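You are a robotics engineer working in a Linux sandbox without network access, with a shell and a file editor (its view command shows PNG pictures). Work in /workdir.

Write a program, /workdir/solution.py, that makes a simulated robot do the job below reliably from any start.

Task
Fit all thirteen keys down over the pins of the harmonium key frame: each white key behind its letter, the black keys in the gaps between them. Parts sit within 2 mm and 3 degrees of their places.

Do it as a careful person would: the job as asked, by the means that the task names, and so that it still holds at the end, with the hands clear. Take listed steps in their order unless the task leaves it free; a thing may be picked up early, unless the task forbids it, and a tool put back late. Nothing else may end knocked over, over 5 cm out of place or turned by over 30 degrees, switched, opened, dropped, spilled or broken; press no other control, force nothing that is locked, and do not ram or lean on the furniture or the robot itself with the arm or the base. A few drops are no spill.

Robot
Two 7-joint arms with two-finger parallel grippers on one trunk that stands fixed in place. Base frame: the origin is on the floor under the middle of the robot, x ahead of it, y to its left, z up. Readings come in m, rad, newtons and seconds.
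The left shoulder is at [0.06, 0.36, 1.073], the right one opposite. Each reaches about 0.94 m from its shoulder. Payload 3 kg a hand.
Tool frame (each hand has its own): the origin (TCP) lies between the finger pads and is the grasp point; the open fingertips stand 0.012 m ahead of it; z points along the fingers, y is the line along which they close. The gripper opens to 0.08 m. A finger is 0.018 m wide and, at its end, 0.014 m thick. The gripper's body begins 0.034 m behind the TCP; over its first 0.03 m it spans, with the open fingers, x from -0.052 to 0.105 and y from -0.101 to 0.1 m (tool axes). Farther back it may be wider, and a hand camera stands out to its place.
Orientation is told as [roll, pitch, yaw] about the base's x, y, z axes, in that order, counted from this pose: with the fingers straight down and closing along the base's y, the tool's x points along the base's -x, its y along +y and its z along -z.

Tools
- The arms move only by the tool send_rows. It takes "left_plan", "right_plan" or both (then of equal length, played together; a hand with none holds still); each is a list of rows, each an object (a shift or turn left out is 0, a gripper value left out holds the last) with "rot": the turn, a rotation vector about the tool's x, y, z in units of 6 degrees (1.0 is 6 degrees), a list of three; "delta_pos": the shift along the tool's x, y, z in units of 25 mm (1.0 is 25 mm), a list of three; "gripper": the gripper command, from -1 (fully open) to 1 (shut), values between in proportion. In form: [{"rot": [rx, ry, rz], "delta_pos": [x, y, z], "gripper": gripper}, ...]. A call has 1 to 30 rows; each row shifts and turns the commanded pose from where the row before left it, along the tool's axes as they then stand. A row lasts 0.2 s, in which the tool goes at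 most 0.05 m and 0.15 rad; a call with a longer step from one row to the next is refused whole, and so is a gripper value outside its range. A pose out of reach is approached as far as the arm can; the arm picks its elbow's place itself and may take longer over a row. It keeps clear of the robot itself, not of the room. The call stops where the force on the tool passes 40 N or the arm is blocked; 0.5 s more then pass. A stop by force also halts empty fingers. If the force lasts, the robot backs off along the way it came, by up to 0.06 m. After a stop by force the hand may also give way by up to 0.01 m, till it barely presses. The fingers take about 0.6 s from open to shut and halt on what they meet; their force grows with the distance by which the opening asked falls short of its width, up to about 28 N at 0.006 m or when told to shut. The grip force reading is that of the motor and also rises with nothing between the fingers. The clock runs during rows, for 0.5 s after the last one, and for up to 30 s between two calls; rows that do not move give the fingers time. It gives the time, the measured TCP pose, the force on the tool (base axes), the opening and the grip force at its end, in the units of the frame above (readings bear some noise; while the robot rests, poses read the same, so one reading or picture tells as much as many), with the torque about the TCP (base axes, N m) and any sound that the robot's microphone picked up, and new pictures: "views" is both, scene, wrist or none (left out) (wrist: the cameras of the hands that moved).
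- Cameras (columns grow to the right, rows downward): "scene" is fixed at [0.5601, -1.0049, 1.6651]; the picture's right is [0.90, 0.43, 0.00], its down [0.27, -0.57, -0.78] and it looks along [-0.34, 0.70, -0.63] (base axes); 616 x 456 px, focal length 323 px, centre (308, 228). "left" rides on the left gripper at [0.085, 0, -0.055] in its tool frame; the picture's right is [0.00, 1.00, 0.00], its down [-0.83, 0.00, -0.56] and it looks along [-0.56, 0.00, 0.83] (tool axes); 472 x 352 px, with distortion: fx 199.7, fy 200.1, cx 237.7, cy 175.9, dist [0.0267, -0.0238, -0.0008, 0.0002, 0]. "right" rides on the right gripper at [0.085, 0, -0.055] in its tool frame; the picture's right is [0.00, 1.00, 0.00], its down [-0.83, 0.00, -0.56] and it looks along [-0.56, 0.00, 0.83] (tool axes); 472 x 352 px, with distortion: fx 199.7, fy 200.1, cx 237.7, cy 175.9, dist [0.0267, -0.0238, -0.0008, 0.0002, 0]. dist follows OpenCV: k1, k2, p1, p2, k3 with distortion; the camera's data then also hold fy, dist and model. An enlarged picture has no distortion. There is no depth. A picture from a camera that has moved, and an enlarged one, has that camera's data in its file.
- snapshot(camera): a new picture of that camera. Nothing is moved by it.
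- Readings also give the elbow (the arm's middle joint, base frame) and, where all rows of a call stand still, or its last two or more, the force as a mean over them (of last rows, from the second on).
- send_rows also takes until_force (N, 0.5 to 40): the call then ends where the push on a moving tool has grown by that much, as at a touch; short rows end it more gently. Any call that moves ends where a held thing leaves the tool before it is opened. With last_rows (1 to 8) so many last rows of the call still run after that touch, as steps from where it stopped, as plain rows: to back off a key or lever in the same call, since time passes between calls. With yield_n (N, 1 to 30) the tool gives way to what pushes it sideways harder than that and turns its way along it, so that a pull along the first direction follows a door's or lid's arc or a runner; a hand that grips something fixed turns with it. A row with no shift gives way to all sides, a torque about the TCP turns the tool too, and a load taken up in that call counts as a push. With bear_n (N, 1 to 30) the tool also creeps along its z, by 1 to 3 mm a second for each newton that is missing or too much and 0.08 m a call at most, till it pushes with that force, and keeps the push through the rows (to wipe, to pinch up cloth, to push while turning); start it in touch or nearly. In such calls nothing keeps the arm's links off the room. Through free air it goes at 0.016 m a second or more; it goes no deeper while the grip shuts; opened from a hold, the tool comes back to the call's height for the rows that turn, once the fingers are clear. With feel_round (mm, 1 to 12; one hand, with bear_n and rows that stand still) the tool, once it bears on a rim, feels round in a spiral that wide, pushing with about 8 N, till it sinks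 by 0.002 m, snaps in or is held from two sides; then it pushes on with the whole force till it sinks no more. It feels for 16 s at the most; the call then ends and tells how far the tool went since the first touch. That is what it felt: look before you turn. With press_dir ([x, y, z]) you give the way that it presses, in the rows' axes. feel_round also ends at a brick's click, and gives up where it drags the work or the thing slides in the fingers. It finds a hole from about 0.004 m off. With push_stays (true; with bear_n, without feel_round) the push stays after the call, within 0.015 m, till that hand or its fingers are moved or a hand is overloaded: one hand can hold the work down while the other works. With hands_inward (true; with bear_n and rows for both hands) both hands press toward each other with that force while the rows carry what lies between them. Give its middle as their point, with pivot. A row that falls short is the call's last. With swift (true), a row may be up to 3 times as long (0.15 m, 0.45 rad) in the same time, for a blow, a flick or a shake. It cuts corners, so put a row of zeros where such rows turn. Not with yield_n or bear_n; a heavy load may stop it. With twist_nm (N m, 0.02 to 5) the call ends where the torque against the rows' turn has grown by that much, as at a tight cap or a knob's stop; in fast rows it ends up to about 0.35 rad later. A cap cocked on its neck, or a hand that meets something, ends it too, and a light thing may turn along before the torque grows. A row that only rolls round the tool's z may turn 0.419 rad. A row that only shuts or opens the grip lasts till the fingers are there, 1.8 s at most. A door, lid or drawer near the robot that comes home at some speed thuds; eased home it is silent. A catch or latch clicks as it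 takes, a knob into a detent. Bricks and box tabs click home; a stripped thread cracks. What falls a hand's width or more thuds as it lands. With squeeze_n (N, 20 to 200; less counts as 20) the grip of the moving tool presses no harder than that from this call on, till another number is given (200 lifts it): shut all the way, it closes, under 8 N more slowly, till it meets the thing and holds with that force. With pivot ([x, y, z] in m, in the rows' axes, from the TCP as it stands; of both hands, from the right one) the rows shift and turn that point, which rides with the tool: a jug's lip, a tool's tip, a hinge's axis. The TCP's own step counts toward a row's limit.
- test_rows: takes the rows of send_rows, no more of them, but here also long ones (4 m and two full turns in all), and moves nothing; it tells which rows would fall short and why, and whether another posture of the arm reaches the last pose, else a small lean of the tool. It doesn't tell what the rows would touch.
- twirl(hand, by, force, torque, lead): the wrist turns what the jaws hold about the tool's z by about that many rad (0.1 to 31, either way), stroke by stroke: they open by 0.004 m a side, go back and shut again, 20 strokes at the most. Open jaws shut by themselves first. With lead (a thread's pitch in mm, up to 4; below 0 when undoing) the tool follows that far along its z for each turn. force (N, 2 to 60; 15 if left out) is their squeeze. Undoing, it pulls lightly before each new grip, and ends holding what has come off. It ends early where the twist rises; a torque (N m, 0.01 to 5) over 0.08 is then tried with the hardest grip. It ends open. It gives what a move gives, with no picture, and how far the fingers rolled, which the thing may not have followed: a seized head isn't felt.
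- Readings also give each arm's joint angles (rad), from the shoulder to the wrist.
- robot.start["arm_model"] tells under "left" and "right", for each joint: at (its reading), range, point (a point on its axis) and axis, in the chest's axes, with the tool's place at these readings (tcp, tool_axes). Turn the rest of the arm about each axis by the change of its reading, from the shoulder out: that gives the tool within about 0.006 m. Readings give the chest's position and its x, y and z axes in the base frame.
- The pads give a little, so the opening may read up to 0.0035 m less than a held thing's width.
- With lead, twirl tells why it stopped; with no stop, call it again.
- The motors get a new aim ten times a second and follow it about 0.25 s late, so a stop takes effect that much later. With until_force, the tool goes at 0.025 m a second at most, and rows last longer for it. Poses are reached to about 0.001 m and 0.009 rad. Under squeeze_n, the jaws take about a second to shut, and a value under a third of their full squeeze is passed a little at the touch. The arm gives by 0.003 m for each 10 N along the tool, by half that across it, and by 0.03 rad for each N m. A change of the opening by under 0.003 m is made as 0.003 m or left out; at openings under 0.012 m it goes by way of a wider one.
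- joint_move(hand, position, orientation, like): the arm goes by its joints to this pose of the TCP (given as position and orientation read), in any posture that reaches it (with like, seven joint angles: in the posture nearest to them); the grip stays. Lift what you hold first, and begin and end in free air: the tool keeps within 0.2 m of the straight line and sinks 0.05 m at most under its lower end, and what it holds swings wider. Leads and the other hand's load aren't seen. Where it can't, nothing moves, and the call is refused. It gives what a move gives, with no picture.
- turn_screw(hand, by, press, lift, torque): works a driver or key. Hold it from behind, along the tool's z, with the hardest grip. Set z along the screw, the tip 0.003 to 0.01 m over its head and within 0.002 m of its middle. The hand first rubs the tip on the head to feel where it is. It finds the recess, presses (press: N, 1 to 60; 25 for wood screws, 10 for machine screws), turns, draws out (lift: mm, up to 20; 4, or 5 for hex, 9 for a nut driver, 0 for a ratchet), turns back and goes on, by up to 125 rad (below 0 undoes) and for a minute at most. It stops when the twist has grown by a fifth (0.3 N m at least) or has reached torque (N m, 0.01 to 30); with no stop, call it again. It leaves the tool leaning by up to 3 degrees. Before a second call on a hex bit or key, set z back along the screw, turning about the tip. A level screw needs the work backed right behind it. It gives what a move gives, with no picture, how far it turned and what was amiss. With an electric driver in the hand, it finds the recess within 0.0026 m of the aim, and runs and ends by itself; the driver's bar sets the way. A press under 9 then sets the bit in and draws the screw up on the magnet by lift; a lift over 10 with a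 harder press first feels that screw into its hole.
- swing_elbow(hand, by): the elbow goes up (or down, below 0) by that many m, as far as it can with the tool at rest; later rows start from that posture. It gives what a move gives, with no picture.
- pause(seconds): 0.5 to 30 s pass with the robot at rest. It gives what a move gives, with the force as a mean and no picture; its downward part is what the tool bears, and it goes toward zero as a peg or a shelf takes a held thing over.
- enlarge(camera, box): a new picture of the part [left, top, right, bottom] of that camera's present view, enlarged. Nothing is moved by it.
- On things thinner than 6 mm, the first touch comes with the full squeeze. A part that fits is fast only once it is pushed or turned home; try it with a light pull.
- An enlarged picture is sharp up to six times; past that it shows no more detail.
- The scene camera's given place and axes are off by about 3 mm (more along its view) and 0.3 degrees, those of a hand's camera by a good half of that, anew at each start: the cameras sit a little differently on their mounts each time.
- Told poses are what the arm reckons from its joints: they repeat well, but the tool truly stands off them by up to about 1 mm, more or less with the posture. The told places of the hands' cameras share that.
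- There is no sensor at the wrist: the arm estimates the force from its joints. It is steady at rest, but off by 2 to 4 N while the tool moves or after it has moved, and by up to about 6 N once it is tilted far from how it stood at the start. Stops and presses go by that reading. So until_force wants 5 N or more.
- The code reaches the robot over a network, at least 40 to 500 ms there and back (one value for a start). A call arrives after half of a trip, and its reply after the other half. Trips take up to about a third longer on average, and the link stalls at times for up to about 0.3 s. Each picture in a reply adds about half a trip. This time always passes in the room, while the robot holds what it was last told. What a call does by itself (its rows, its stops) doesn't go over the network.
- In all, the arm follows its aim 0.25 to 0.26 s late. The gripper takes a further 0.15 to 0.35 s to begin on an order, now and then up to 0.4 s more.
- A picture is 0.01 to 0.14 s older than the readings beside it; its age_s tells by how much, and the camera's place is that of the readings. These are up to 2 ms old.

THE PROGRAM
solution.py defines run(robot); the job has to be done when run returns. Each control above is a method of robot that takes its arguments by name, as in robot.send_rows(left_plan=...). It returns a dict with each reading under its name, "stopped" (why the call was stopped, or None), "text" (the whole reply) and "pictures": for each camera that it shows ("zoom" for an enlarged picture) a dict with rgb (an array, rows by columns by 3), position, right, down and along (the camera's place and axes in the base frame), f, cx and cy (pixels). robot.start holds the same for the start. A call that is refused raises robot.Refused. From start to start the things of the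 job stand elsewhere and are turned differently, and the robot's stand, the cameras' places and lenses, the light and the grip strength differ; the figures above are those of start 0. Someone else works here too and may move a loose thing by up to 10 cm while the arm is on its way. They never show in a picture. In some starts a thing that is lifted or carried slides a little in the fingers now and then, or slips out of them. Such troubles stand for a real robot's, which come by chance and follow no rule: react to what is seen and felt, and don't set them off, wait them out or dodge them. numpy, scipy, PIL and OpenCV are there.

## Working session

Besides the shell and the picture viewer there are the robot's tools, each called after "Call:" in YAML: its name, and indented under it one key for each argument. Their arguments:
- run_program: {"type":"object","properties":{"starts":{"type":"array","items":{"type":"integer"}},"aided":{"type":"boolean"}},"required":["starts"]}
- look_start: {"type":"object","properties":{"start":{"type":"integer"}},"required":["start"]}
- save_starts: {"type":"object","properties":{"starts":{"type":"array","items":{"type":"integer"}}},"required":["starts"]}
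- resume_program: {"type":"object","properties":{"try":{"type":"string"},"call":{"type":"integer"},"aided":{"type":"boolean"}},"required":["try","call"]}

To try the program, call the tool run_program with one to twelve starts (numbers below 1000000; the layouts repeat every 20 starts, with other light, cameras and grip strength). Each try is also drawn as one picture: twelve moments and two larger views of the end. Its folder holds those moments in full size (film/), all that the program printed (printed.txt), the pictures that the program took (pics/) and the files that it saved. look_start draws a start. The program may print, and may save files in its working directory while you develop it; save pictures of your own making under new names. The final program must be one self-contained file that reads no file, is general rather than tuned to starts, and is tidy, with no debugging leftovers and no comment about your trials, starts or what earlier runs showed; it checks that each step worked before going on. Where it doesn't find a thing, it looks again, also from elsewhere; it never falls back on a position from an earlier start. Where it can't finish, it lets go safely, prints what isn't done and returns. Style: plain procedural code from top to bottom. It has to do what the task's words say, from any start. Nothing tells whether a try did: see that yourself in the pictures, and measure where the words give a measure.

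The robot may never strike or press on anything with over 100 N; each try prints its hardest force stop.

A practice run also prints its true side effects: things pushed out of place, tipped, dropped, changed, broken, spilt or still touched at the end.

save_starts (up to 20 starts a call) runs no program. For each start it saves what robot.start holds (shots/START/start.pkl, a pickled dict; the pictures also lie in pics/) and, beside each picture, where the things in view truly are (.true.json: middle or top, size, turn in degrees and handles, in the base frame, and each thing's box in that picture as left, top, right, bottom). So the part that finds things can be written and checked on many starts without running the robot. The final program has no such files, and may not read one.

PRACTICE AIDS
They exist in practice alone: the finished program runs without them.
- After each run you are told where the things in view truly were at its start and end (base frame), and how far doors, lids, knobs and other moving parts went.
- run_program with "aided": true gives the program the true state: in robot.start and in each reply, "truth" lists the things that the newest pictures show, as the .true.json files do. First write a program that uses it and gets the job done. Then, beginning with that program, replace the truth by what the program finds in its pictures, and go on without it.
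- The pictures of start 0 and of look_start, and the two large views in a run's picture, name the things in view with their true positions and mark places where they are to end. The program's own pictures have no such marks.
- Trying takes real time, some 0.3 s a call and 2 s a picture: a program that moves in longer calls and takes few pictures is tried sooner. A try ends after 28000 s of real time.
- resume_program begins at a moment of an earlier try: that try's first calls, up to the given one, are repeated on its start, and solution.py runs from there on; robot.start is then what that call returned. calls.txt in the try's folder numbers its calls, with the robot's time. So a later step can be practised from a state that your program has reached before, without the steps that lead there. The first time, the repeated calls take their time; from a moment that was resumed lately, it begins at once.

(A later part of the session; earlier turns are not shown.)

```bash
cd /workdir && cat src/c_detect.py src/d_robot.py
```

```text
# ---------------------------------------------------------------- spotting things in one picture

def overhead(view, height, cell=2 * MM, half=0.26):
    """The view redrawn on a level plane: picture, what of it is seen, and each cell's place."""
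    middle = view.pose[:2, 3] + 0.28 * view.pose[:2, 2]
    ticks = np.arange(-half, half, cell)
    places = np.stack(np.meshgrid(middle[0] + ticks, middle[1] + ticks, [height], indexing="ij"), -1)[:, :, 0]
    seen = in_sight(view, places[::2, ::2].reshape(-1, 3)).reshape(len(ticks[::2]), -1).astype(np.uint8)
    return sample(view.rgb, project(view, places)), cv2.resize(seen, places.shape[:2]), places


def chroma(rgb):
    """Colours as complex numbers: the angle is the hue, the size the saturation."""
    red, green, blue = np.moveaxis(rgb, -1, 0)
    return (red - (green + blue) / 2 + 0.866j * (green - blue)) / (rgb.max(-1) + 10)


def spot_frame(view):
    """Where the row of coloured dots on dark wood puts the frame, or None."""
    eye = view.pose[:3, 3]
    image, _, places = overhead(view, eye[2] - 0.28, 1.5 * MM)
    value = cv2.GaussianBlur(image.max(2), (0, 0), 0.8)
    spots = []
    for level in range(60, 250, 25):
        _, _, stats, middles = cv2.connectedComponentsWithStats((value > level).astype(np.uint8))
        wide, high, area = stats[:, 2:].T
        for spot in middles[(area > 25) & (area < 400) & (area > 0.4 * np.maximum(wide, high) ** 2)]:
            if all(norm(spot - other) > 3 for other in spots):
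                spots.append(spot)
    pairs = np.array([pair for pair in itertools.permutations(spots, 2) if 65 < norm(pair[0] - pair[1]) < 190])
    if not len(pairs):
        return None
    first, pitch = pairs[:, :1], (pairs[:, 1:] - pairs[:, :1]) / 7
    middles = first + np.arange(8)[:, None] * pitch
    rims = 0.28 * np.array([pitch, -pitch, pitch[..., ::-1] * [1, -1], pitch[..., ::-1] * [-1, 1]])
    dots = np.mean([sample(image, middles + rim) for rim in rims], 0)
    gaps = sample(image, middles[:, :7] + pitch / 2)
    seen, wanted = chroma(dots), np.exp(1j * np.radians([HUES[name] for name in WHITES]))
    seen, wanted = seen - seen.mean(1, keepdims=True), wanted - wanted.mean()
    score = (seen @ wanted.conj()).real / (norm(seen, axis=1) * norm(wanted) + 0.2)
    score *= np.median(gaps.max(2), 1) < 0.85 * np.median(dots.max(2), 1)
    if score.max() < 0.7:
        return None
    low, high = places[0, 0] + np.c_[pairs[score.argmax(), :, ::-1] * 1.5 * MM, [0, 0]]
    low, high = eye + (np.array([low, high]) - eye) * 2 * SLOT_Y["low C"] * MM / norm(low - high)
    yaw = np.arctan2(high[0] - low[0], low[1] - high[1])
    return pose_of((low + high) / 2, (0, 0, yaw)) @ shift(-DOTS_X * MM, 0, -DOTS_Z * MM)


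def spot_bars(view, bench, dark):
    """Bars of a key's size, the clearest first, as poses on the bench.

    White keys are paler than the wood.  Black ones may mirror a light, but stay greyer than it.
    """
    image, seen, places = overhead(view, bench + 0.02)
    red, _, blue = np.moveaxis(image, -1, 0)
    tone = -np.log(np.maximum(red - blue, 0) + 15) / 1.5 if dark else np.log(blue + 20)
    found = []
    for degrees in range(0, 180, 4):
        warp = cv2.getRotationMatrix2D(np.array(tone.shape) / 2, -degrees, 1)
        strips = cv2.blur(cv2.warpAffine(tone, warp, tone.shape), (5, 12))
        flanks = cv2.erode(strips, np.ones((1, 7)))
        ridge = strips - np.maximum(np.roll(flanks, 8, 1), np.roll(flanks, -8, 1))
        parts = np.array([np.roll(ridge, cells, 0) for cells in (-18, -6, 6, 18)])
        valid = cv2.erode(cv2.warpAffine(seen, warp, tone.shape), np.ones((45, 13)), borderValue=0)
        score = (parts.min(0) + parts.mean(0)) / 2 * valid
        for row, column in np.argwhere((score > 0.2) & (score == cv2.dilate(score, np.ones((31, 9))))):
            y, x = cv2.invertAffineTransform(warp) @ (column, row, 1) * 2 * MM
            found.append((score[row, column], pose_of(places[0, 0] + (x, y, -0.02), (0, 0, np.radians(degrees)))))
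    bars = []
    for _, bar in sorted(found, key=lambda item: -item[0]):
        if not any((np.abs(apply(inv(other), bar[:3, 3])[:2]) < (0.11, 0.018)).all() for other in bars):
            bars.append(bar)
    return bars


def colours_at(view, pose, points):
    return sample(view.rgb, project(view, apply(pose, points)))


def hue_error(view, name, pose, middle):
    """How far the dot at a place is from its letter's colour, from 0 to 1."""
    disc = np.vstack([circle(middle, radius, 0, 16)[:, :3] for radius in (3, 5, 7)])
    colour = chroma(colours_at(view, pose, disc)).mean()
    return abs(np.angle(colour * np.exp(-1j * np.radians(HUES[name])))) / np.pi


def colour_doubt(view, kind, pose):
    """How badly a key's colours disagree with the picture; it is taken off the share of matching edges."""
    if kind != "black":
        dot = MM * np.array([(22, 0, 20)])
        sight = apply(inv(pose), view.pose[:3, 3]) - dot[0]
        shows = sight[2] > 0.3 * norm(sight) and in_sight(view, apply(pose, dot))[0]
        return max(0.0, hue_error(view, kind, pose, dot[0] / MM) - 0.2) if shows else 0.0
    cap = colours_at(view, pose, MM * np.array(list(itertools.product(range(56, 135, 6), (-3, 3), (3, 12, 21, 30)))))
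    tail = colours_at(view, pose, line((165, 0, 15), (186, 0, 15))[:, :3])
    return 0.0 if np.percentile(cap.max(1), 5) < 0.55 * np.median(tail.max(1)) else 0.5


def fit_resting(view, kind, pose, screens=(), slack=1.0):
    """Fit a key that lies somewhere; slack is how far its height may be off, in mm."""
    pose, quality = fit([view], partial(key_edges, kind), pose, level_at(pose, key_middle(kind)),
                        (0.01, 0.01, slack * MM, 0.003, slack * 0.003, 0.05), screens)
    seen = in_sight(view, apply(pose, line((key_boxes(kind)[0, 0, 0] / MM, 0, 19), (190, 0, 19))[:, :3])).mean()
    return pose, quality * min(1.0, seen / 0.8) - colour_doubt(view, kind, pose)


def name_bar(view, dark, bar):
    """The upright key that best explains a bar, as (kind, pose, quality)."""
    guesses = []
    for place in (bar, bar @ turn(z=np.pi)):
        if dark:
            pose, _ = search([view], partial(key_edges, "black"), place @ shift(0.015) @ lying("black", 0), place,
                             (0.04, 0.008, 0, 0, 0, 0.06), 2 * MM)
            guesses.append(("black", *fit_resting(view, "black", pose)))
        else:
            head, _ = search([view], head_edges, place @ shift(-0.1), place, (0.075, 0.006, 0, 0, 0, 0.06), 2 * MM)
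            head, quality = fit([view], head_edges, head, head, (0.01, 0.01, 0.001, 0.003, 0.003, 0.1))
            guesses += [(kind, *fit_resting(view, kind, head)) for kind in WHITES if quality > 0.4]
    return max(guesses, key=lambda guess: guess[2], default=(None, bar, 0.0))


def along_sight(eye, pose, rises):
    """The poses of a bar that look the same from the eye, with its two ends raised by pairs of heights."""
    ends = apply(pose, [(-0.07, 0, 0), (0.07, 0, 0)])
    ends = ends + (eye - ends) / (eye - ends)[:, 2:] * np.asarray(rises)[..., None]
    way = (ends[:, 1] - ends[:, 0]) / norm(ends[:, 1] - ends[:, 0], axis=1)[:, None]
    poses = np.tile(pose, (len(ends), 1, 1))
    poses[:, :3, :3] = Rotation.from_rotvec(np.cross(pose[:3, 0], way)).as_matrix() @ pose[:3, :3]
    poses[:, :3, 3] = ends.mean(1)
    return poses


def guess_fallen(views, view, kind, bar):
    """Rough poses, the likeliest first, of a key that shows as a bar in one view: any way up, leaning or not."""
    edges_of, to_key = partial(fallen_edges, kind), shift(*-key_middle(kind))
    rises = list(itertools.product(np.arange(-0.016, 0.055, 0.004), repeat=2))
    guesses = []
    for flip, roll in itertools.product((0, np.pi), np.arange(8) * np.pi / 4):
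        axis = bar @ shift(z=0.02) @ turn(z=flip)
        pose, _ = search([view], edges_of, axis @ turn(x=roll) @ to_key, axis, (0.064, 0.009, 0, 0, 0, 0.08), 3 * MM)
        depths = along_sight(view.pose[:3, 3], pose @ inv(to_key), rises) @ to_key
        pose, _ = best_of(views, edges_of, pose, depths, 2.5 * MM)
        guesses.append(search(views, edges_of, pose, pose @ inv(to_key), (0.03, 0, 0, 0, 0, 0), 2 * MM))
    return [pose for pose, _ in sorted(guesses, key=lambda guess: -guess[1])]


def fit_fallen(views, kind, pose, screens):
    """Fit a key that may lie any way up to several views; gives its pose and the quality.

    Any long edge matches a key's sides, so its ends and marks have to match on their own.
    """
    def short_edges(eye):
        edges = fallen_edges(kind, eye)
        return edges[np.abs(edges[:, 3]) < 0.9]

    pose, quality = fit(views, partial(fallen_edges, kind), pose, pose @ shift(*key_middle(kind)),
                        (0.01, 0.01, 0.01, 0.3, 0.1, 0.1), screens, (5, 4, 3, 2, 1.5, 1, 0.8))
    _, ends = fit(views, short_edges, pose, pose, [1e-5] * 6, screens, [0.8])
    return pose, min(quality, ends + 0.1) - min(colour_doubt(view, kind, pose) for view in views)


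# ---------------------------------------------------------------- moving a hand and looking with it

REACH = 0.79


def told_pose(reply, name):
    pose = shift(*reply[name + "_position"])
    pose[:3, :3] = Rotation.from_euler("xyz", reply[name + "_orientation"]).as_matrix()
    return pose @ DOWNWARD


def make_hand(robot, name):
    """A hand's state.  aim is its commanded pose, tool its pose at the last look, held a key's pose in it."""
    aim = told_pose(robot.start, name)
    model = robot.start["arm_model"][name]
    shoulder = np.add(robot.start["chest position"], model["point"][0])
    return SimpleNamespace(robot=robot, name=name, reply=robot.start, aim=aim, tool=aim, view=None, held=None,
                           mount=inv(aim) @ camera_pose(robot.start["pictures"][name]), correction=np.eye(4),
                           shoulder=shoulder, posture=None, wrist_middle=np.mean(model["range"][6]),
                           wrist_sense=-np.sign(np.dot(model["axis"][6], model["tool_axes"][2])),
                           park=shift(0.45, np.sign(shoulder[1]) * 0.45, shoulder[2]) @ DOWNWARD)


def width(hand):
    return hand.reply[hand.name + "_width"]


def joints(hand):
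    return np.array(hand.reply[hand.name + "_joint angles"])


def stretch(hand, pose):
    return norm(pose[:2, 3] - hand.shoulder[:2])


def move(hand, goals, step=0.035, opening=None, rest=0, look=False, **options):
    """Take the tool through the poses in straight lines; tells whether it got there unhindered."""
    rows, aim = [], hand.aim
    for goal in goals:
        way = twist(inv(aim) @ goal)
        count = int(max(norm(way[:3]) / step, norm(way[3:]) / 0.14)) + 1
        poses = [aim @ pose_of(way[:3] * i / count, way[3:] * i / count) for i in range(count + 1)]
        for row in [twist(inv(before) @ after) for before, after in zip(poses, poses[1:])] + [np.zeros(6)]:
            rows.append({"delta_pos": (row[:3] / 0.025).tolist(), "rot": (np.degrees(row[3:]) / 6).tolist()})
        aim = goal
    rows += [{"delta_pos": [0, 0, 0]} for _ in range(rest + look)]
    if opening is not None:
        rows[0]["gripper"] = 1 - min(opening, 0.08) / 0.04
    while rows:
        plan, rows = rows[:30], rows[30:]
        hand.reply = hand.robot.send_rows(**{hand.name + "_plan": plan}, **options,
                                          views="wrist" if look and not rows else "none")
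        if hand.reply["stopped"]:
            break
    error = twist(inv(aim) @ told_pose(hand.reply, hand.name))
    arrived = not hand.reply["stopped"] and norm(error[:3]) < 0.004 and norm(error[3:]) < 0.04
    if not arrived: print('      short', hand.name, str(hand.reply["stopped"])[:70], np.round(error * 1000, 1), hand.reply[hand.name + "_ft_force"])  # DEV
    if look:
        take_view(hand, hand.reply if arrived else hand.robot.snapshot(camera=hand.name))
        # Each move ends a little off at random, so the aim follows the seen pose only in part.
        error = twist(inv(aim) @ hand.tool) * min(0.8, 0.35 + 4 * norm(aim[:3, 3] - hand.aim[:3, 3]))
        aim = aim @ pose_of(error[:3], error[3:])
    hand.aim = aim if arrived else told_pose(hand.reply, hand.name)
    return arrived


def take_view(hand, reply):
    picture = reply["pictures"][hand.name]
    hand.tool = camera_pose(picture) @ inv(hand.mount)
    hand.view = make_view(picture, hand.correction, [(hand.tool, hand_boxes(width(hand)))])


def closer(hand, points):
    """The hand's view enlarged about some points, where that shows more."""
    size = np.array(hand.view.rgb.shape[1::-1])
    pixels = project(hand.view, points)
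    low, high = np.clip([pixels.min(0) - 14, pixels.max(0) + 14], 0, size)
    share = max(*((high - low) / size), 0.2)
    if share > 0.8:
        return hand.view
    low = np.clip((low + high - share * size) / 2, 0, (1 - share) * size)
    reply = hand.robot.enlarge(camera=hand.name, box=np.r_[low, low + share * size].astype(int).tolist())
    return make_view(reply["pictures"]["zoom"], hand.correction, hand.view.screens)


def travel(hand, goal, height, **options):
    """Go to a pose by way of a safe height, turning the wrist the way that it has room for."""
    yaw = heading(hand.aim)
    now, then = (complex(*(pose[:2, 3] - hand.shoulder[:2])) for pose in (hand.aim, goal))
    room = hand.wrist_sense * (hand.wrist_middle - joints(hand)[6]) + np.angle(then / now)
    by = room + (heading(goal) - yaw - room + np.pi) % (2 * np.pi) - np.pi
    if abs(by) > 1:
        height = max(height, hand.park[2, 3] - 0.1)
    start, end = (raised(pose, max(0.0, height - pose[2, 3])) for pose in (hand.aim, goal))
    if abs(by) > 1:
        middle = pose_of((start[:3, 3] + end[:3, 3]) / 2, (0, 0, yaw + by / 2 - np.pi)) @ DOWNWARD
        return move(hand, [start, middle, end, goal], **options)
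    return move(hand, [start, end, goal], **options)


def park(hand):
    """Take a hand out of the way and undo any drift in its arm's posture; tells whether it is there."""
    arrived = norm(twist(inv(hand.aim) @ hand.park)) < 0.02 or travel(hand, hand.park, hand.park[2, 3] - 0.1)
    high = hand.aim[2, 3] > hand.park[2, 3] - 0.05
    if high and (not arrived or np.abs(joints(hand) - hand.posture).max() > 0.4):
        print('  posture', hand.name, joints(hand), hand.posture)  # DEV
        try:
            hand.reply = hand.robot.joint_move(hand=hand.name, position=hand.park[:3, 3].tolist(),
                                               orientation=[0, 0, 0], like=hand.posture.tolist())
        except hand.robot.Refused:
            return arrived
        hand.aim = told_pose(hand.reply, hand.name)
    return norm(hand.aim[:3, 3] - hand.park[:3, 3]) < 0.02


def lower(hand, goal, step=0.004, **options):
    """Go down gently; a touch counts only if it repeats, since the force reading wanders."""
    for _ in range(2):
        if move(hand, [goal], step, until_force=7, **options):
            return True
        move(hand, [raised(hand.aim, 0.003)], **options)
    return False


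def calibrate(hand):
    """Find out from the open finger pads how the camera sits on its mount."""
    points = apply(hand.tool, pad_edges(None)[:, :3])
    views = [closer(hand, half) for half in np.split(points, 2)]
    for view in views:
        view.screens = []
    guess, _ = search([SimpleNamespace(**{**vars(hand.view), "screens": []})], pad_edges, hand.tool, hand.tool,
                      (0.004, 0.004, 0.004, 0, 0, 0), 0.7 * MM)
    pads, quality = fit(views, pad_edges, guess, guess, [0.005] * 3 + [1e-4] * 3, reaches=(1.5, 1.0, 0.7, 0.5))
    print('  pads', hand.name, np.round(twist(inv(hand.tool) @ pads)[:3] * 1000, 2), round(quality, 2))  # DEV
    if quality > 0.6:
        hand.correction = inv(hand.mount) @ inv(pads) @ hand.tool @ hand.mount
    return quality > 0.6
```

```bash
cd /workdir && cat src/e_map.py
```

```text
# ---------------------------------------------------------------- knowing where things are

PATIENCE = 6


def bench(job):
    return job.frame[2, 3]


def seat(job, slot):
    return job.frame @ shift(0, SLOT_Y[slot] * MM, FELT_Z * MM)


def solids(job, but=None):
    """All that is known to be there, as (pose, boxes), but for one key."""
    keys = [(key.pose, key_boxes(key.kind)) for key in [*job.loose, *job.fitted.values()] if key is not but]
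    hands = [(hand.aim, hand_boxes(width(hand))) for hand in job.hands if hand.held is not None]
    return [(job.frame, FRAME_BOXES), *keys, *hands]


def overlaps(job, key):
    """Whether a key would be inside the bench or something else that is known."""
    points = spine(key)
    inside = [distances(points, *thing) < 0 for thing in solids(job, but=key)]
    return np.any(inside, 0).mean() > 0.2 or points[:, 2].min() < bench(job)


def missing(job, dark=None):
    """The kinds of key that are neither fitted nor known to lie anywhere; the black or the white ones, or all."""
    wanted = Counter(kind_for(slot) for slot in SLOT_Y if slot not in job.fitted)
    return [kind for kind in wanted - Counter(key.kind for key in job.loose) if dark in (None, kind == "black")]


def forget(job, key):
    job.loose = [other for other in job.loose if other is not key]


def other_hand(job, hand):
    return job.hands[hand is job.hands[0]]


def within_reach(hand, pose, reach):
    """The pose, drawn toward the hand's shoulder as far as needed."""
    return shift(*(hand.shoulder[:2] - pose[:2, 3]) * max(0.0, 1 - reach / stretch(hand, pose))) @ pose


def look_from(job, place, offset, yaw=0.0):
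    """Look down from an offset to a place, with the hand that is nearer to it; gives that hand, or None."""
    hand = min(job.hands, key=lambda hand: stretch(hand, shift(*place)))
    if not park(other_hand(job, hand)):
        return None
    pose = within_reach(hand, pose_of(np.add(place, offset), (0, 0, yaw)) @ DOWNWARD, REACH - 0.02)
    travel(hand, pose, pose[2, 3], opening=0.08 if hand.held is None else None, look=True)
    return hand


def measure_frame(job, hand, guess, screens=()):
    """Fit the frame's dots near a guess, and take that as its place if they are the right ones."""
    to_dots = shift(DOTS_X * MM, 0, DOTS_Z * MM)
    pose, _ = search([hand.view], dot_edges, guess, guess @ to_dots, (0.009, 0.009, 0, 0, 0, 0.04), screens=screens)
    view = closer(hand, apply(pose, dot_edges(None)[:, :3]))
    pose, quality = fit([view], dot_edges, pose, pose @ to_dots, (0.005, 0.005, 0.004, 0.004, 0.002, 0.02), screens)
    middles = np.array([(DOTS_X, SLOT_Y[name], DOTS_Z) for name in WHITES])
    errors = [hue_error(view, name, pose, middle) for name, middle, seen
              in zip(WHITES, middles, in_sight(view, apply(pose, middles * MM), screens)) if seen]
    print('    frame', hand.name, np.round(twist(inv(guess) @ pose) * 1000, 1), round(quality, 2), np.round(np.median(errors), 2))  # DEV
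    if quality < 0.7 or len(errors) < 3 or np.median(errors) > 0.12:
        return False
    pose = level_at(pose, to_dots[:3, 3]) @ inv(to_dots)
    for key in job.fitted.values():
        key.pose = pose @ inv(job.frame) @ key.pose
    job.frame = pose
    return True


def find_frame(job):
    """Look over the bench till the frame shows, starting where it was last seen."""
    around = shift(0.58) if job.frame is None else job.frame
    for x, y in itertools.product((0, 0.1, -0.1), (0, -0.15, 0.15, -0.3, 0.3)):
        place = apply(around, (x, y, 0))
        hand = look_from(job, place, (0, 0, job.hands[0].park[2, 3] - place[2]), heading(around))
        guesses = [job.frame, spot_frame(hand.view)] if hand else []
        if any(guess is not None and measure_frame(job, hand, guess) for guess in guesses):
            return True
    return False


def note_key(job, kind, pose, patience):
    """Add a key to the loose ones, unless it can't be there or has led to so many failures there."""
    key = SimpleNamespace(kind=kind, pose=pose)
    key.failures = sum(other == kind and norm(place - middle_of(key)) < 0.015 for other, place in job.failed)
    if kind in missing(job) and key.failures < patience and not overlaps(job, key):
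        job.loose.append(key)
        job.lain.append(middle_of(key)[1])
        print('  spotted', kind, np.round(middle_of(key), 3), round(np.degrees(heading(pose))), 'roll', round(np.degrees(roll_of(pose))), 'pitch', round(np.degrees(pose[2, 0])), 'fails', key.failures)  # DEV


def strange_bars(job, view):
    """The bars in a view that lie along no known key and may be missing ones, as (dark, bar)."""
    for dark in (False, True):
        for bar in spot_bars(view, bench(job), dark) if missing(job, dark) else ():
            ends = apply(bar, [(-0.04, 0, 0.02), (0.04, 0, 0.02)])
            known = [level_at(key.pose, key_middle(key.kind)) for key in [*job.loose, *job.fitted.values()]
                     if (key.kind == "black") == dark]
            explained = any((np.abs(apply(inv(pose), ends)[:, :2]) < (0.12, 0.01)).all() for pose in known)
            if not explained and abs(apply(inv(view.pose), bar[:3, 3])[0]) < 0.15:
                yield dark, bar


def spot_upright(job, view):
    """Note the upright keys that a view shows."""
    for dark, bar in strange_bars(job, view):
        kind, pose, quality = name_bar(view, dark, bar)
        if quality > 0.8:
            note_key(job, kind, pose, patience=1)


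def spot_fallen(job, place, pairs):
    """What may be missing keys near a place, lying any way up, as (kind, pose, quality), the best first."""
    views, sightings = [close for _, close in pairs], []
    # A key that fell on the frame may not stand out from the fitted ones.
    on_frame = distances(place[None], job.frame, FRAME_BOXES)[0] < 0
    along_frame = [(dark, pose_of(place + (0, 0, 0.02), (0, 0, heading(job.frame)))) for dark in (False, True)]
    for whole, close in pairs:
        for dark, bar in [*strange_bars(job, whole), *along_frame * int(on_frame)]:
            if norm(bar[:2, 3] - place[:2]) > 0.11:
                continue
            name, upright, _ = name_bar(whole, dark, bar)
            for kind in missing(job, dark):
                poses = [upright] * (kind == name) + guess_fallen(views, close, kind, bar)
                poses = [pose for pose in poses if not overlaps(job, SimpleNamespace(kind=kind, pose=pose))]
                sightings += [(kind, *fit_fallen(views, kind, pose, solids(job))) for pose in poses[:8]]
    return sorted(sightings, key=lambda sighting: -sighting[2])


def examine(job, place):
    """Look at a place from three sides: check the keys known there, and note others however they lie."""
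    place, pairs = np.array([place[0], place[1], bench(job) + 0.01]), []
    for offset in ((-0.09, 0, 0.19), (0.01, -0.09, 0.19), (0.01, 0.09, 0.19)):
        hand = look_from(job, place, offset)
        if hand:
            pairs.append((hand.view, closer(hand, place + [(-0.12, 0, 0), (0.12, 0, 0), (0, -0.12, 0), (0, 0.12, 0)])))
    views = [whole for whole, _ in pairs]
    for key in [key for key in job.loose if norm(middle_of(key) - place) < 0.12 and views]:
        pose, quality = fit(views, partial(key_edges, key.kind), key.pose, level_at(key.pose, key_middle(key.kind)),
                            (0.003, 0.003, 0.001, 0.01, 0.005, 0.03), solids(job, but=key), (4, 2.5, 1.5, 1))
        print('    check', key.kind, np.round(twist(inv(key.pose) @ pose) * 1000, 1), round(quality, 2))  # DEV
        key.pose = pose
        if quality < 0.62:
            forget(job, key)
    for view in views:
        spot_upright(job, view)
    for kind, pose, quality in spot_fallen(job, place, pairs):
        if quality > 0.58 and kind in missing(job): print('    fallen', kind, round(quality, 2))  # DEV
        if quality > 0.65:
            note_key(job, kind, pose, PATIENCE)


def survey(job, rounds):
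    """Look along the bench for missing keys, then closely at all that might be one; each round from elsewhere."""
    x, y, _ = apply(job.frame, FRAME_BOXES[0].mean(0))
    near = job.failed[-1][1] if job.failed else np.array([x, y - 0.5, 0])
    row = sorted(y + np.arange(-0.42, 0.5, 0.13), key=lambda aside: abs(aside - near[1]))
    for ahead, offset, yaw in [(-0.045, 0, 0), (0.05, 0.06, 0), (-0.12, -0.06, 0), (0.03, 0.08, -np.pi / 2)][:rounds]:
        views = []
        for aside in row:
            hand = look_from(job, (x + ahead, aside + offset, bench(job)), (0, 0, 0.25), yaw) if missing(job) else None
            if hand:
                views.append(hand.view)
                spot_upright(job, hand.view)
        places = [bar[:3, 3] for view in views for _, bar in strange_bars(job, view) if abs(bar[0, 3] - x) < 0.13]
        places = [place for place in places if distances(place[None], job.frame, FRAME_BOXES)[0] > 0.01]
        while places and missing(job):
            place = min(places, key=lambda place: norm((place - near)[:2]))
            places = [other for other in places if norm(other - place) > 0.06]
            examine(job, place)


def locate(job, hand, key):
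    """Measure a key from close above; tells whether it is there."""
    screens = solids(job, but=key)
    guess, _ = search([hand.view], partial(key_edges, key.kind), key.pose, level_at(key.pose, key_middle(key.kind)),
                      (0.009, 0.006, 0, 0, 0, 0.04), screens=screens)
    pose, quality = fit_resting(hand.view, key.kind, guess, screens, slack=2.0)
    print('    confirm', key.kind, np.round(twist(inv(key.pose) @ pose) * 1000, 1), round(quality, 2), round((pose[2, 3] - bench(job)) * 1000, 1))  # DEV
    there = quality > (0.55 if quarters_rolled(key.pose) or key.failures else 0.75)
    if there:
        key.pose = pose
    return there
```

```bash
cd /workdir && cat src/f_handle.py src/g_main.py
```

```text
# ---------------------------------------------------------------- picking a key up and putting it down

GRIP_DEPTH = 8 * MM
CARRY_HEIGHT = 75 * MM
HANDOVER_HEIGHT = 165 * MM


def balance_point(kind):
    return {"black": 102, "high C": 90}.get(kind, 82) * MM


def grip_spots(key, hand, ends, anywhere=False):
    """Where along a key a hand may take it, so as to reach it at each of some poses.

    To be fitted, a key is taken about its middle; to be moved aside it may be taken anywhere.
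    """
    spots = [*range(66 if key.kind == "black" else 62, 107 if quarters_rolled(key.pose) else 127, 4)]
    if anywhere:
        spots += [54, 122, 148, 160, 172, 186] if key.kind == "black" else [4, 16, 28, *range(114, 187, 12)]
    return [x for x in MM * np.array(spots) if all(stretch(hand, end @ shift(x)) < REACH for end in ends)]


def grasp_at(key, x):
    """The tool's pose in a key's frame that takes it squarely from above at x, and the key's width there."""
    box = next(box for box in key_boxes(key.kind) if x < box[1, 0])
    upright = turn(x=-quarters_rolled(key.pose) * np.pi / 2)
    _, wide, high = np.abs(upright[:3, :3].T @ (box[1] - box[0]))
    return shift(x, *box.mean(0)[1:]) @ upright @ shift(z=high / 2 - GRIP_DEPTH + TIP) @ DOWNWARD, wide


def squared(key):
    """The pose that the fingers will give a key that leans to one side, and how much more room it takes till then."""
    lean = (roll_of(key.pose) + np.pi / 4) % (np.pi / 2) - np.pi / 4
    axis = shift(*key_middle(key.kind))
    return key.pose @ axis @ turn(x=-lean) @ inv(axis), abs(np.sin(lean)) * key_boxes(key.kind)[0, 1, 2]


def leaning(key):
    return abs(np.sin(2 * roll_of(key.pose))) > 0.4


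def surroundings(job, key):
    """Points that fill all that is near a key."""
    points = np.vstack([filling(*thing) for thing in [*solids(job, but=key), (job.frame, PIN_ROWS)]])
    return points[norm(points - middle_of(key), axis=1) < 0.14]


def plan_grasp(job, key, spots, moved=np.eye(4)):
    """Where to take a key: near its balance point, with room for the fingers, and elsewhere after failures.

    A leaning key is taken lower down, since the fingers would ride up on its sloping faces.
    """
    points = surroundings(job, key)
    liked = balance_point(key.kind) + (0.0, 0.0, 0.03, -0.08, 0.09, -0.03)[key.failures % 6]
    pose, extra = squared(key)
    plans = []
    for x, margin in itertools.product(spots, (0.008, 0.004)):
        grasp, wide = grasp_at(key, x)
        grasp = grasp @ shift(z=min(extra / 2, apply(pose @ grasp, (0, 0, TIP))[2] - bench(job) - 0.002))
        goal, opening = moved @ pose @ grasp, wide + extra + margin
        gap = distances(points, goal, hand_boxes(opening)).min(initial=1.0)
        plans.append(SimpleNamespace(merit=min(gap, 0.003) - 0.04 * abs(x - liked) + 0.3 * margin,
                                     goal=goal, grasp=grasp, wide=wide, opening=opening, gap=gap))
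    return max(plans, key=lambda plan: plan.merit)


def hemmed_in(job, key, spots):
    """Whether the fingers have too little room beside a key; more is asked for after each failure."""
    return plan_grasp(job, key, spots).gap < min(key.failures - 0.5, 2) * MM


def plan_drag(job, key, spots):
    """How to slide a hemmed-in key into the open under the shut fingertips: their first and last pose, or None."""
    points = surroundings(job, key)
    tips = [squared(key)[0] @ grasp_at(key, x)[0] @ shift(0, aside * MM, -GRIP_DEPTH) for aside in (0, 5, -5, 10, -10)
            for x in sorted(spots, key=lambda x: abs(x - balance_point(key.kind)))]
    tip = next((tip for tip in tips if distances(points, raised(tip, -0.002), hand_boxes(0)).min(initial=1.0) > MM), None)
    across = level_at(key.pose, (0, 0, 0))[:3, 1]
    for aside in (0.024, -0.024, 0.016, -0.016, 0.008, -0.008) if tip is not None else ():
        moved = shift(*across * aside)
        on_bench = min(job.lain) < apply(moved, middle_of(key))[1] < max(job.lain)
        free = distances(points, moved @ key.pose, key_boxes(key.kind)).min(initial=1.0) > -MM
        if on_bench and free and plan_grasp(job, key, spots, moved).gap > 2 * MM:
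            return tip, moved @ tip
    return None


def measure_held(hand, key, sharp=False):
    """A key's pose in the fingers, or None.  It can slide and swing there, but hardly go aside."""
    edges_of = partial(key_edges, key.kind)
    before = hand.tool @ hand.held
    found, _ = search([hand.view], edges_of, before, hand.tool, (0.008, 0, 0.006, 0, 0.2, 0), MM)
    views = [hand.view]
    if sharp:
        front, tail = key_boxes(key.kind)
        front[1, 0], tail[0, 0] = front[0, 0] + 0.04, 0.13
        views = [closer(hand, apply(found, corners([box]))) for box in (front, tail)]
    aside = np.array([0.0005, 0.002, 0.004]) if sharp else np.full(3, 1e-4)
    spread = (0.002, aside[0], 0.001, aside[1], 0.02, aside[2])
    fits = [fit(views, edges_of, guess, hand.tool, spread, reaches=(1.5, 1.0, 0.7, 0.6)) for guess in (before, found)]
    pose, quality = fits[fits[1][1] > fits[0][1] + (0.03 if sharp else 0.1)]
    print('    held', 'sharp' if sharp else '', np.round(twist(inv(hand.tool) @ pose @ inv(hand.held)) * 1000, 1), [round(f[1], 2) for f in fits], width(hand))  # DEV
    if sharp:
        quality -= colour_doubt(hand.view, key.kind, pose)
    return inv(hand.tool) @ pose if quality > (0.6 if sharp else 0.45) else None


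def still_held(hand, key):
    """Whether the key is still in the fingers; if not, it is taken to be somewhere below them."""
    if width(hand) > 0.005:
        return True
    print('  SLIPPED OUT', np.round(hand.aim[:3, 3], 3))  # DEV
    key.pose, hand.held = hand.aim @ hand.held, None
    move(hand, [raised(hand.aim, 0.06)], rest=4)
    return False


def follow_held(hand, key, sharp=False):
    """Bring the key's pose in the fingers up to date; tells whether it is there and was seen."""
    held = measure_held(hand, key, sharp) if still_held(hand, key) else None
    if held is not None:
        hand.held = held
    return held is not None


def let_go(hand, opening):
    move(hand, [hand.aim], opening=opening, rest=3)
    hand.held = None
    move(hand, [raised(hand.aim, 0.05)])


def hover(job, hand, key, spots):
    """Look at a key from just over where it is to be gripped."""
    grasp, wide = grasp_at(key, min(spots, key=lambda x: abs(x - balance_point(key.kind))))
    return travel(hand, raised(squared(key)[0] @ grasp, 0.06), bench(job) + 0.11, opening=wide + 0.008, look=True)


def grip(job, hand, key, spots):
    """Go down and close the fingers on a key; tells whether they hold it.  A leaning one may be held by two edges."""
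    plan = plan_grasp(job, key, spots)
    print('    plan x', round(plan.grasp[0, 3] * 1000), 'gap', round(plan.gap * 1000, 1), 'margin', round((plan.opening - plan.wide) * 1000))  # DEV
    move(hand, [raised(plan.goal, 0.055)], opening=plan.opening, rest=1)
    if not lower(hand, plan.goal, 0.005):
        move(hand, [raised(plan.goal, 0.06)])
        return False
    move(hand, [hand.aim], opening=0.0, rest=2, look=True, squeeze_n=20 if leaning(key) else 200)
    x, _, z = apply(inv(hand.tool) @ plan.goal, (0, 0, 0))
    hand.held = shift(x, 0, z) @ inv(plan.grasp)
    if leaning(key):
        holds = plan.wide - 0.003 < width(hand) < plan.opening - 0.002
    else:
        holds = abs(width(hand) - plan.wide) < 0.003 and follow_held(hand, key)
    if not holds:
        print('  BAD GRIP', width(hand))  # DEV
        let_go(hand, max(plan.opening, width(hand) + 0.006))
    return hand.held is not None


def drag(hand, first, last):
    """Slide a key along the bench under the shut fingertips."""
    print('  DRAG', np.round(last[:3, 3] - first[:3, 3], 3))  # DEV
    move(hand, [raised(first, 0.05)], opening=0.0, rest=4)
    lower(hand, raised(first, -0.004))
    if hand.aim[2, 3] < first[2, 3] + 0.012:
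        move(hand, [hand.aim, hand.aim, hand.aim, last @ inv(first) @ hand.aim], 0.004, bear_n=8)
    move(hand, [raised(hand.aim, 0.06)], 0.02)


def pick(job, hand, key, spots):
    """Take a loose key and lift it clear, or first slide it free; tells whether the hand then holds it."""
    found = park(other_hand(job, hand)) and hover(job, hand, key, spots) and locate(job, hand, key)
    forget(job, key)
    stroke = plan_drag(job, key, spots) if found and hemmed_in(job, key, spots) else None
    if stroke:
        drag(hand, *stroke)
    elif found and grip(job, hand, key, spots):
        move(hand, [raised(hand.aim, CARRY_HEIGHT)], 0.02, look=True)
        follow_held(hand, key)
    return hand.held is not None


def carry(job, hand, pose):
    """Bring the held key to a pose, over all that stands on the bench, and look at it."""
    goal = pose @ inv(hand.held)
    return travel(hand, goal, bench(job) + CARRY_HEIGHT + goal[2, 3] - pose[2, 3], step=0.03, look=True)


def free_place(job, key, suits, yaw=0.0, depths=(0.0, -0.02, -0.04, -0.06)):
    """The barest place for a key in the row of keys, of those that suit, and the gap around it."""
    points = np.vstack([filling(*thing) for thing in solids(job, but=key)])
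    points = points[points[:, 2] < bench(job) + 0.005]
    room = MM * np.array([[[-100, -12, -50], [100, 12, 50]]])
    best = -np.inf, None, -np.inf
    for ahead in depths:
        for y in np.arange(min(job.lain) + 0.02, max(job.lain) - 0.02, 0.005):
            place = pose_of((apply(job.frame, FRAME_BOXES[0].mean(0))[0] + ahead, y, bench(job)), (0, 0, yaw))
            if suits(place):
                gap = distances(points[np.abs(points[:, 1] - y) < 0.15], place, room).min(initial=1.0)
                merit = min(gap, 0.03) + 0.02 * (ahead - abs(y - key.pose[1, 3]))
                best = max(best, (merit, place, gap), key=lambda item: item[0])
    return best[1:]


def put_down(job, hand, key, place):
    """Lay the held key on the bench, or below the hand if it can't get there; tells whether it is at the place."""
    pose = place @ lying(key.kind, quarters_rolled(key.pose))
    arrived = carry(job, hand, raised(pose, 0.045))
    follow_held(hand, key)
    if hand.held is None:
        return False
    if not arrived:
        pose[:2, 3] = (hand.aim @ hand.held)[:2, 3]
    goal = pose @ inv(hand.held)
    if arrived:
        move(hand, [raised(goal, 0.03)])
    if not still_held(hand, key):
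        return False
    lower(hand, raised(goal, -0.001))
    let_go(hand, width(hand) + 0.008)
    key.pose = pose
    return arrived


def turn_over(job, hand, key, spots):
    """Roll the held key by a quarter turn: the other hand takes its tail, rolls it and hands it back."""
    helper = other_hand(job, hand)
    yaw = np.sign(helper.shoulder[1]) * np.pi / 2
    roll = quarters_rolled(key.pose) * np.pi / 2
    by = -np.pi / 2 if quarters_rolled(key.pose) == 1 else np.pi / 2
    place, _ = free_place(job, key, lambda at: max(stretch(hand, at) + 0.05, stretch(helper, at) - 0.06) < REACH, yaw, [0.0])
    if place is None:
        return False
    pose = raised(place, HANDOVER_HEIGHT) @ turn(x=roll) @ shift(*-key_middle(key.kind))
    if not carry(job, hand, pose) or not follow_held(hand, key):
        return False
    key.pose = hand.tool @ hand.held
    tail = key.pose @ shift(0.176, *key_boxes(key.kind)[1].mean(0)[1:]) @ turn(x=-roll)
    # The helper's camera turns between facing the robot and facing up, where it is clear of the bench.
    start = 0.0 if by * yaw < 0 else -by
    facing, before, after = (tail @ turn(x=angle) @ turn(y=-np.pi / 2) for angle in (-yaw, start, start + by))
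    back = shift(z=-0.06)
    if move(helper, [raised(facing @ back, 0.08), before @ back, before], 0.025, opening=0.05):
        move(helper, [before], opening=0.0, rest=3, squeeze_n=200)
    print('    helper', width(helper), helper.reply[helper.name + "_ft_force"], helper.reply[helper.name + "_joint angles"])  # DEV
    if 0.008 < width(helper) < 0.026:
        helper.held = inv(before) @ key.pose
        let_go(hand, 0.05)
        move(helper, [after], rest=2)
        key.pose = helper.aim @ helper.held
        for _ in range(3):
            if hand.held is None and helper.held is not None and still_held(helper, key):
                hover(job, hand, key, spots)
                locate(job, hand, key)
                grip(job, hand, key, spots)
    turned, helper.held = helper.held is not None and hand.held is not None, None
    move(helper, [helper.aim], opening=0.05, rest=3)
    move(helper, [helper.aim @ back, raised(facing @ back, 0.08), helper.park])
    return turned


# ---------------------------------------------------------------- fitting a key over its pins

def holes(slot):
    """The front and rear pin holes in a key's underside."""
    return MM * np.array([(26, 0, 0), (176, np.mean(TAILS[slot]), 0)] if slot in TAILS else [(68, 0, 0), (176, 0, 0)])


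def misplacement(slot, pose, target):
    """How far each of a key's holes is from where it should be, in the target's axes."""
    return apply(inv(target) @ pose, holes(slot)) - holes(slot)


def line_up(job, hand, key, slot):
    """Hold the key over its place, and measure both it and the frame in one view."""
    forward = min(0.0, 0.072 - inv(hand.held)[0, 3])
    for last_chance in (False, True):
        arrived = carry(job, hand, seat(job, slot) @ shift(forward, 0, 0.045))
        if not follow_held(hand, key, sharp=True) or not arrived:
            return False
        if measure_frame(job, hand, job.frame, [(hand.tool @ hand.held, key_boxes(key.kind))]):
            return True
        if last_chance or not find_frame(job) or not park(other_hand(job, hand)):
            return False


def sink(job, hand, key, slot, aside):
    """Lower the key till both pins are in it; False if it catches or moves in the fingers."""
    for height in (0.03, 0.017, GRIP_DEPTH + 0.002):
        goal = seat(job, slot) @ shift(0, aside, height) @ inv(hand.held)
        free = lower(hand, goal, 0.003, look=True) if height < 0.03 else move(hand, [goal], 0.01, look=True)
        held = measure_held(hand, key) if still_held(hand, key) else None
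        if held is not None: print('    at', np.round(misplacement(slot, hand.tool @ hand.held, seat(job, slot)).ravel() * 1000, 2), free)  # DEV
        if not free or held is None or np.abs(misplacement(slot, held, hand.held)).max() > 0.0025:
            return False
    return True


def measure_fitted(job, hand, slot, aside):
    """Look at a key in the frame from two sides; gives its pose, or None if it isn't there."""
    key, views = job.fitted[slot], []
    if not park(other_hand(job, hand)):
        return None
    for side in (-1, 1):
        above = job.frame @ shift(0.07, SLOT_Y[slot] * MM + side * aside, 0.115) @ DOWNWARD
        travel(hand, within_reach(hand, above, REACH), above[2, 3], opening=0.08, look=True)
        measure_frame(job, hand, job.frame)
        views.append(hand.view)
    fits = []
    for front, rear in ((0, 0), (0.006, 0.006), (0.014, 0), (0.014, 0.014), (0, 0.026), (0.014, 0.026)):
        guess = seat(job, slot) @ shift(0.026, 0, front) @ turn(y=(front - rear) / 0.15) @ shift(-0.026)
        fits.append(fit(views, partial(key_edges, key.kind), guess, guess @ shift(0.1, 0, 0.02),
                        (0.002, 0.002, 0.005, 0.01, 0.04, 0.01), solids(job, but=key)))
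        if fits[-1][1] > 0.8:
            break
    pose, quality = max(fits, key=lambda item: item[1])
    print('    seated', slot, np.round(misplacement(slot, pose, seat(job, slot)).ravel() * 1000, 1), round(quality, 2))  # DEV
    return pose if quality > 0.55 else None


def press(job, hand, slot):
    """Press gently on a key with the shut fingertips."""
    print('  PRESS')  # DEV
    top = seat(job, slot) @ grasp_at(job.fitted[slot], 0.03 if slot in TAILS else 0.1)[0] @ shift(z=-GRIP_DEPTH)
    travel(hand, raised(top, 0.025), bench(job) + 0.115, opening=0.0)
    lower(hand, raised(top, -0.002), 0.002)


def check_fitted(job, hand, slot):
    """Make sure that a key is down on its pins, pressing it if it is only stuck on them."""
    pose = None
    for aside in (0.04, 0.06, 0.025):
        if pose is not None:
            press(job, hand, slot)
        pose = measure_fitted(job, hand, slot, aside)
        if pose is None:
            find_frame(job)
            continue
        error = misplacement(slot, pose, seat(job, slot))
        if np.abs(error[:, :2]).max() < 0.002 and error[:, 2].max() < 0.0015:
            return True
        if error[:, 2].max() > 0.011:
            break
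    key = job.fitted.pop(slot)
    if pose is not None:
        key.pose = pose
        job.loose.append(key)
    return False


def insert(job, hand, key, slot):
    """Fit the held key, trying a little to either side if it catches; tells whether it is in."""
    left, right = (SLOT_Y[slot] + step in [SLOT_Y[other] for other in job.fitted] for step in (23.5, -23.5))
    lean = 0.5 * (right - left) if slot in TAILS else 0.0
    for aside in MM * (lean + np.array([0, 0, 0.6, -0.6, 1.2, -1.2])):
        if hand.held is None or not line_up(job, hand, key, slot):
            break
        if sink(job, hand, key, slot, aside):
            let_go(hand, width(hand) + 0.006)
        if hand.held is None:
            key.pose = seat(job, slot)
            job.fitted[slot] = key
            return check_fitted(job, hand, slot)
        print('  CAUGHT')  # DEV
        move(hand, [raised(hand.aim, 0.03)], 0.01)
    return False


# ---------------------------------------------------------------- the job

ROOM = 12 * MM


def open_slots(job):
    """The slots that may be filled now.  A black key waits till the fingers are done with the white ones near it."""
    empty = [slot for slot in SLOT_Y if slot not in job.fitted]
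    return [slot for slot in empty if job.tries[slot] < PATIENCE and
            (slot in WHITES or all(abs(SLOT_Y[slot] - SLOT_Y[other]) > 33 for other in empty if other in WHITES))]


def pinned_by(job, key):
    """A loose key that rests on this one, or None."""
    above = np.vstack([spine(key) + (0, 0, height) for height in (0.015, 0.025)])
    return next((other for other in job.loose
                 if other is not key and distances(above, other.pose, key_boxes(other.kind)).min() < 0), None)


def nearest_hand(job, *poses):
    return min(job.hands, key=lambda hand: max(stretch(hand, pose @ shift(0.1)) for pose in poses))


def lay_step(job, key, suits):
    """The step that takes a key to a bare place that suits, or None if it is hemmed in or there is no room."""
    hand = nearest_hand(job, key.pose)
    place, gap = free_place(job, key, lambda place: stretch(hand, place) < REACH - 0.02 and suits(hand, place))
    spots = grip_spots(key, hand, [key.pose, place @ lying(key.kind, 0)], anywhere=True) if gap > ROOM else []
    if not spots or key.failures >= PATIENCE or pinned_by(job, key):
        return None
    if hemmed_in(job, key, spots) and not plan_drag(job, key, spots):
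        return None
    return SimpleNamespace(key=key, hand=hand, spots=spots, slot=None, place=place, cost=2.0 + key.failures)


def next_step(job, key, slot):
    """What to do next to get a key to a slot, or None.

    Where no hand reaches both, the key is laid down between the hands first.  A key
    that is hemmed in is drawn out by an end, or else the key in its way is moved.
    """
    def shared(hand, place):
        return stretch(other_hand(job, hand), place) < REACH - 0.02

    def outlying(hand, place):
        return stretch(other_hand(job, hand), place) > REACH + 0.02

    def any_place(hand, place):
        return True

    target = seat(job, slot)
    hand = nearest_hand(job, key.pose, target)
    spots = grip_spots(key, hand, [key.pose, target])
    if pinned_by(job, key):
        return lay_step(job, pinned_by(job, key), any_place)
    if not any(grip_spots(key, hand, [target]) for hand in job.hands):
        return None
    if not spots:
        between = [other for other in job.loose if other is not key
                   and max(stretch(hand, other.pose @ shift(0.1)) for hand in job.hands) < REACH + 0.02]
        steps = (lay_step(job, *move) for move in [(key, shared), *((other, outlying) for other in between)])
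        return next(filter(None, steps), None)
    step = SimpleNamespace(key=key, hand=hand, spots=spots, slot=slot, place=None,
                           cost=max(stretch(hand, end) for end in (key.pose, target)))
    if key.failures < 3 and not leaning(key) and not hemmed_in(job, key, spots):
        return step
    step.cost += 3
    beside = [other for other in job.loose
              if other is not key and distances(spine(other), key.pose, key_boxes(key.kind)).min() < 0.03]
    return next(filter(None, (lay_step(job, other, any_place) for other in [key, *beside])), step)


def choose(job):
    """The easiest next step, or None.  White keys go first, and beside fitted ones where they can."""
    options = []
    for key, slot in itertools.product(job.loose, open_slots(job)):
        step = next_step(job, key, slot) if kind_for(slot) == key.kind and key.failures < PATIENCE else None
        if step:
            apart = bool(job.fitted) and all(abs(SLOT_Y[slot] - SLOT_Y[other]) > 24 for other in job.fitted)
            trouble = max(0, key.failures + job.tries[slot] - 2) + bool(quarters_rolled(key.pose))
            way = norm(key.pose[:3, 3] - seat(job, slot)[:3, 3])
            options.append((step.cost + 0.2 * way + 1.5 * apart + 2 * trouble + 10 * (slot not in WHITES), step))
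    return min(options, key=lambda option: option[0])[1] if options else None


def carry_out(job, step):
    """Take a key and lay it down, or set it upright and fit it; tells whether all went as planned."""
    key, hand = step.key, step.hand
    print('STEP', key.kind, step.slot, hand.name, None if step.place is None else np.round(step.place[:2, 3], 3), 'q', quarters_rolled(key.pose), 't', hand.reply['time'])  # DEV
    if not pick(job, hand, key, step.spots):
        return False
    if step.slot is None:
        if not put_down(job, hand, key, step.place):
            return False
        key.failures = 0
        job.loose.append(key)
        return True
    if not leaning(key):
        while quarters_rolled(key.pose) and turn_over(job, hand, key, step.spots):
            pass
        if not quarters_rolled(key.pose) and insert(job, hand, key, step.slot):
            return True
    if hand.held is not None:
        job.tries[step.slot] += 1
        put_down(job, hand, key, free_place(job, key, lambda place: stretch(hand, place) < REACH - 0.04)[0])
    return False


def run(robot):
    job = SimpleNamespace(hands=[make_hand(robot, "left"), make_hand(robot, "right")], frame=None,
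                          loose=[], fitted={}, lain=[], failed=[], tries=Counter())
    for hand in sorted(job.hands, key=lambda hand: norm(hand.aim[:3, 3] - hand.park[:3, 3])):
        for ahead in (0.0, -0.08, 0.08):
            travel(hand, shift(ahead) @ hand.park, hand.park[2, 3], opening=0.08, rest=2, look=True)
            if calibrate(hand):
                break
        hand.posture = joints(hand)
    if find_frame(job):
        for _ in range(60):
            step = choose(job)
            if step is None:
                survey(job, rounds=4)
                step = choose(job)
            if step is None:
                break
            if not carry_out(job, step):
                step.key.failures += 1
                job.failed.append((step.key.kind, middle_of(step.key)))
                park(step.hand)
                if not find_frame(job):
                    break
                examine(job, middle_of(step.key))
                survey(job, rounds=1)
    for hand in job.hands:
        park(hand)
    undone = [slot for slot in SLOT_Y if slot not in job.fitted]
    print("Not fitted: " + ", ".join(undone) if undone else "All thirteen keys are fitted.")
```

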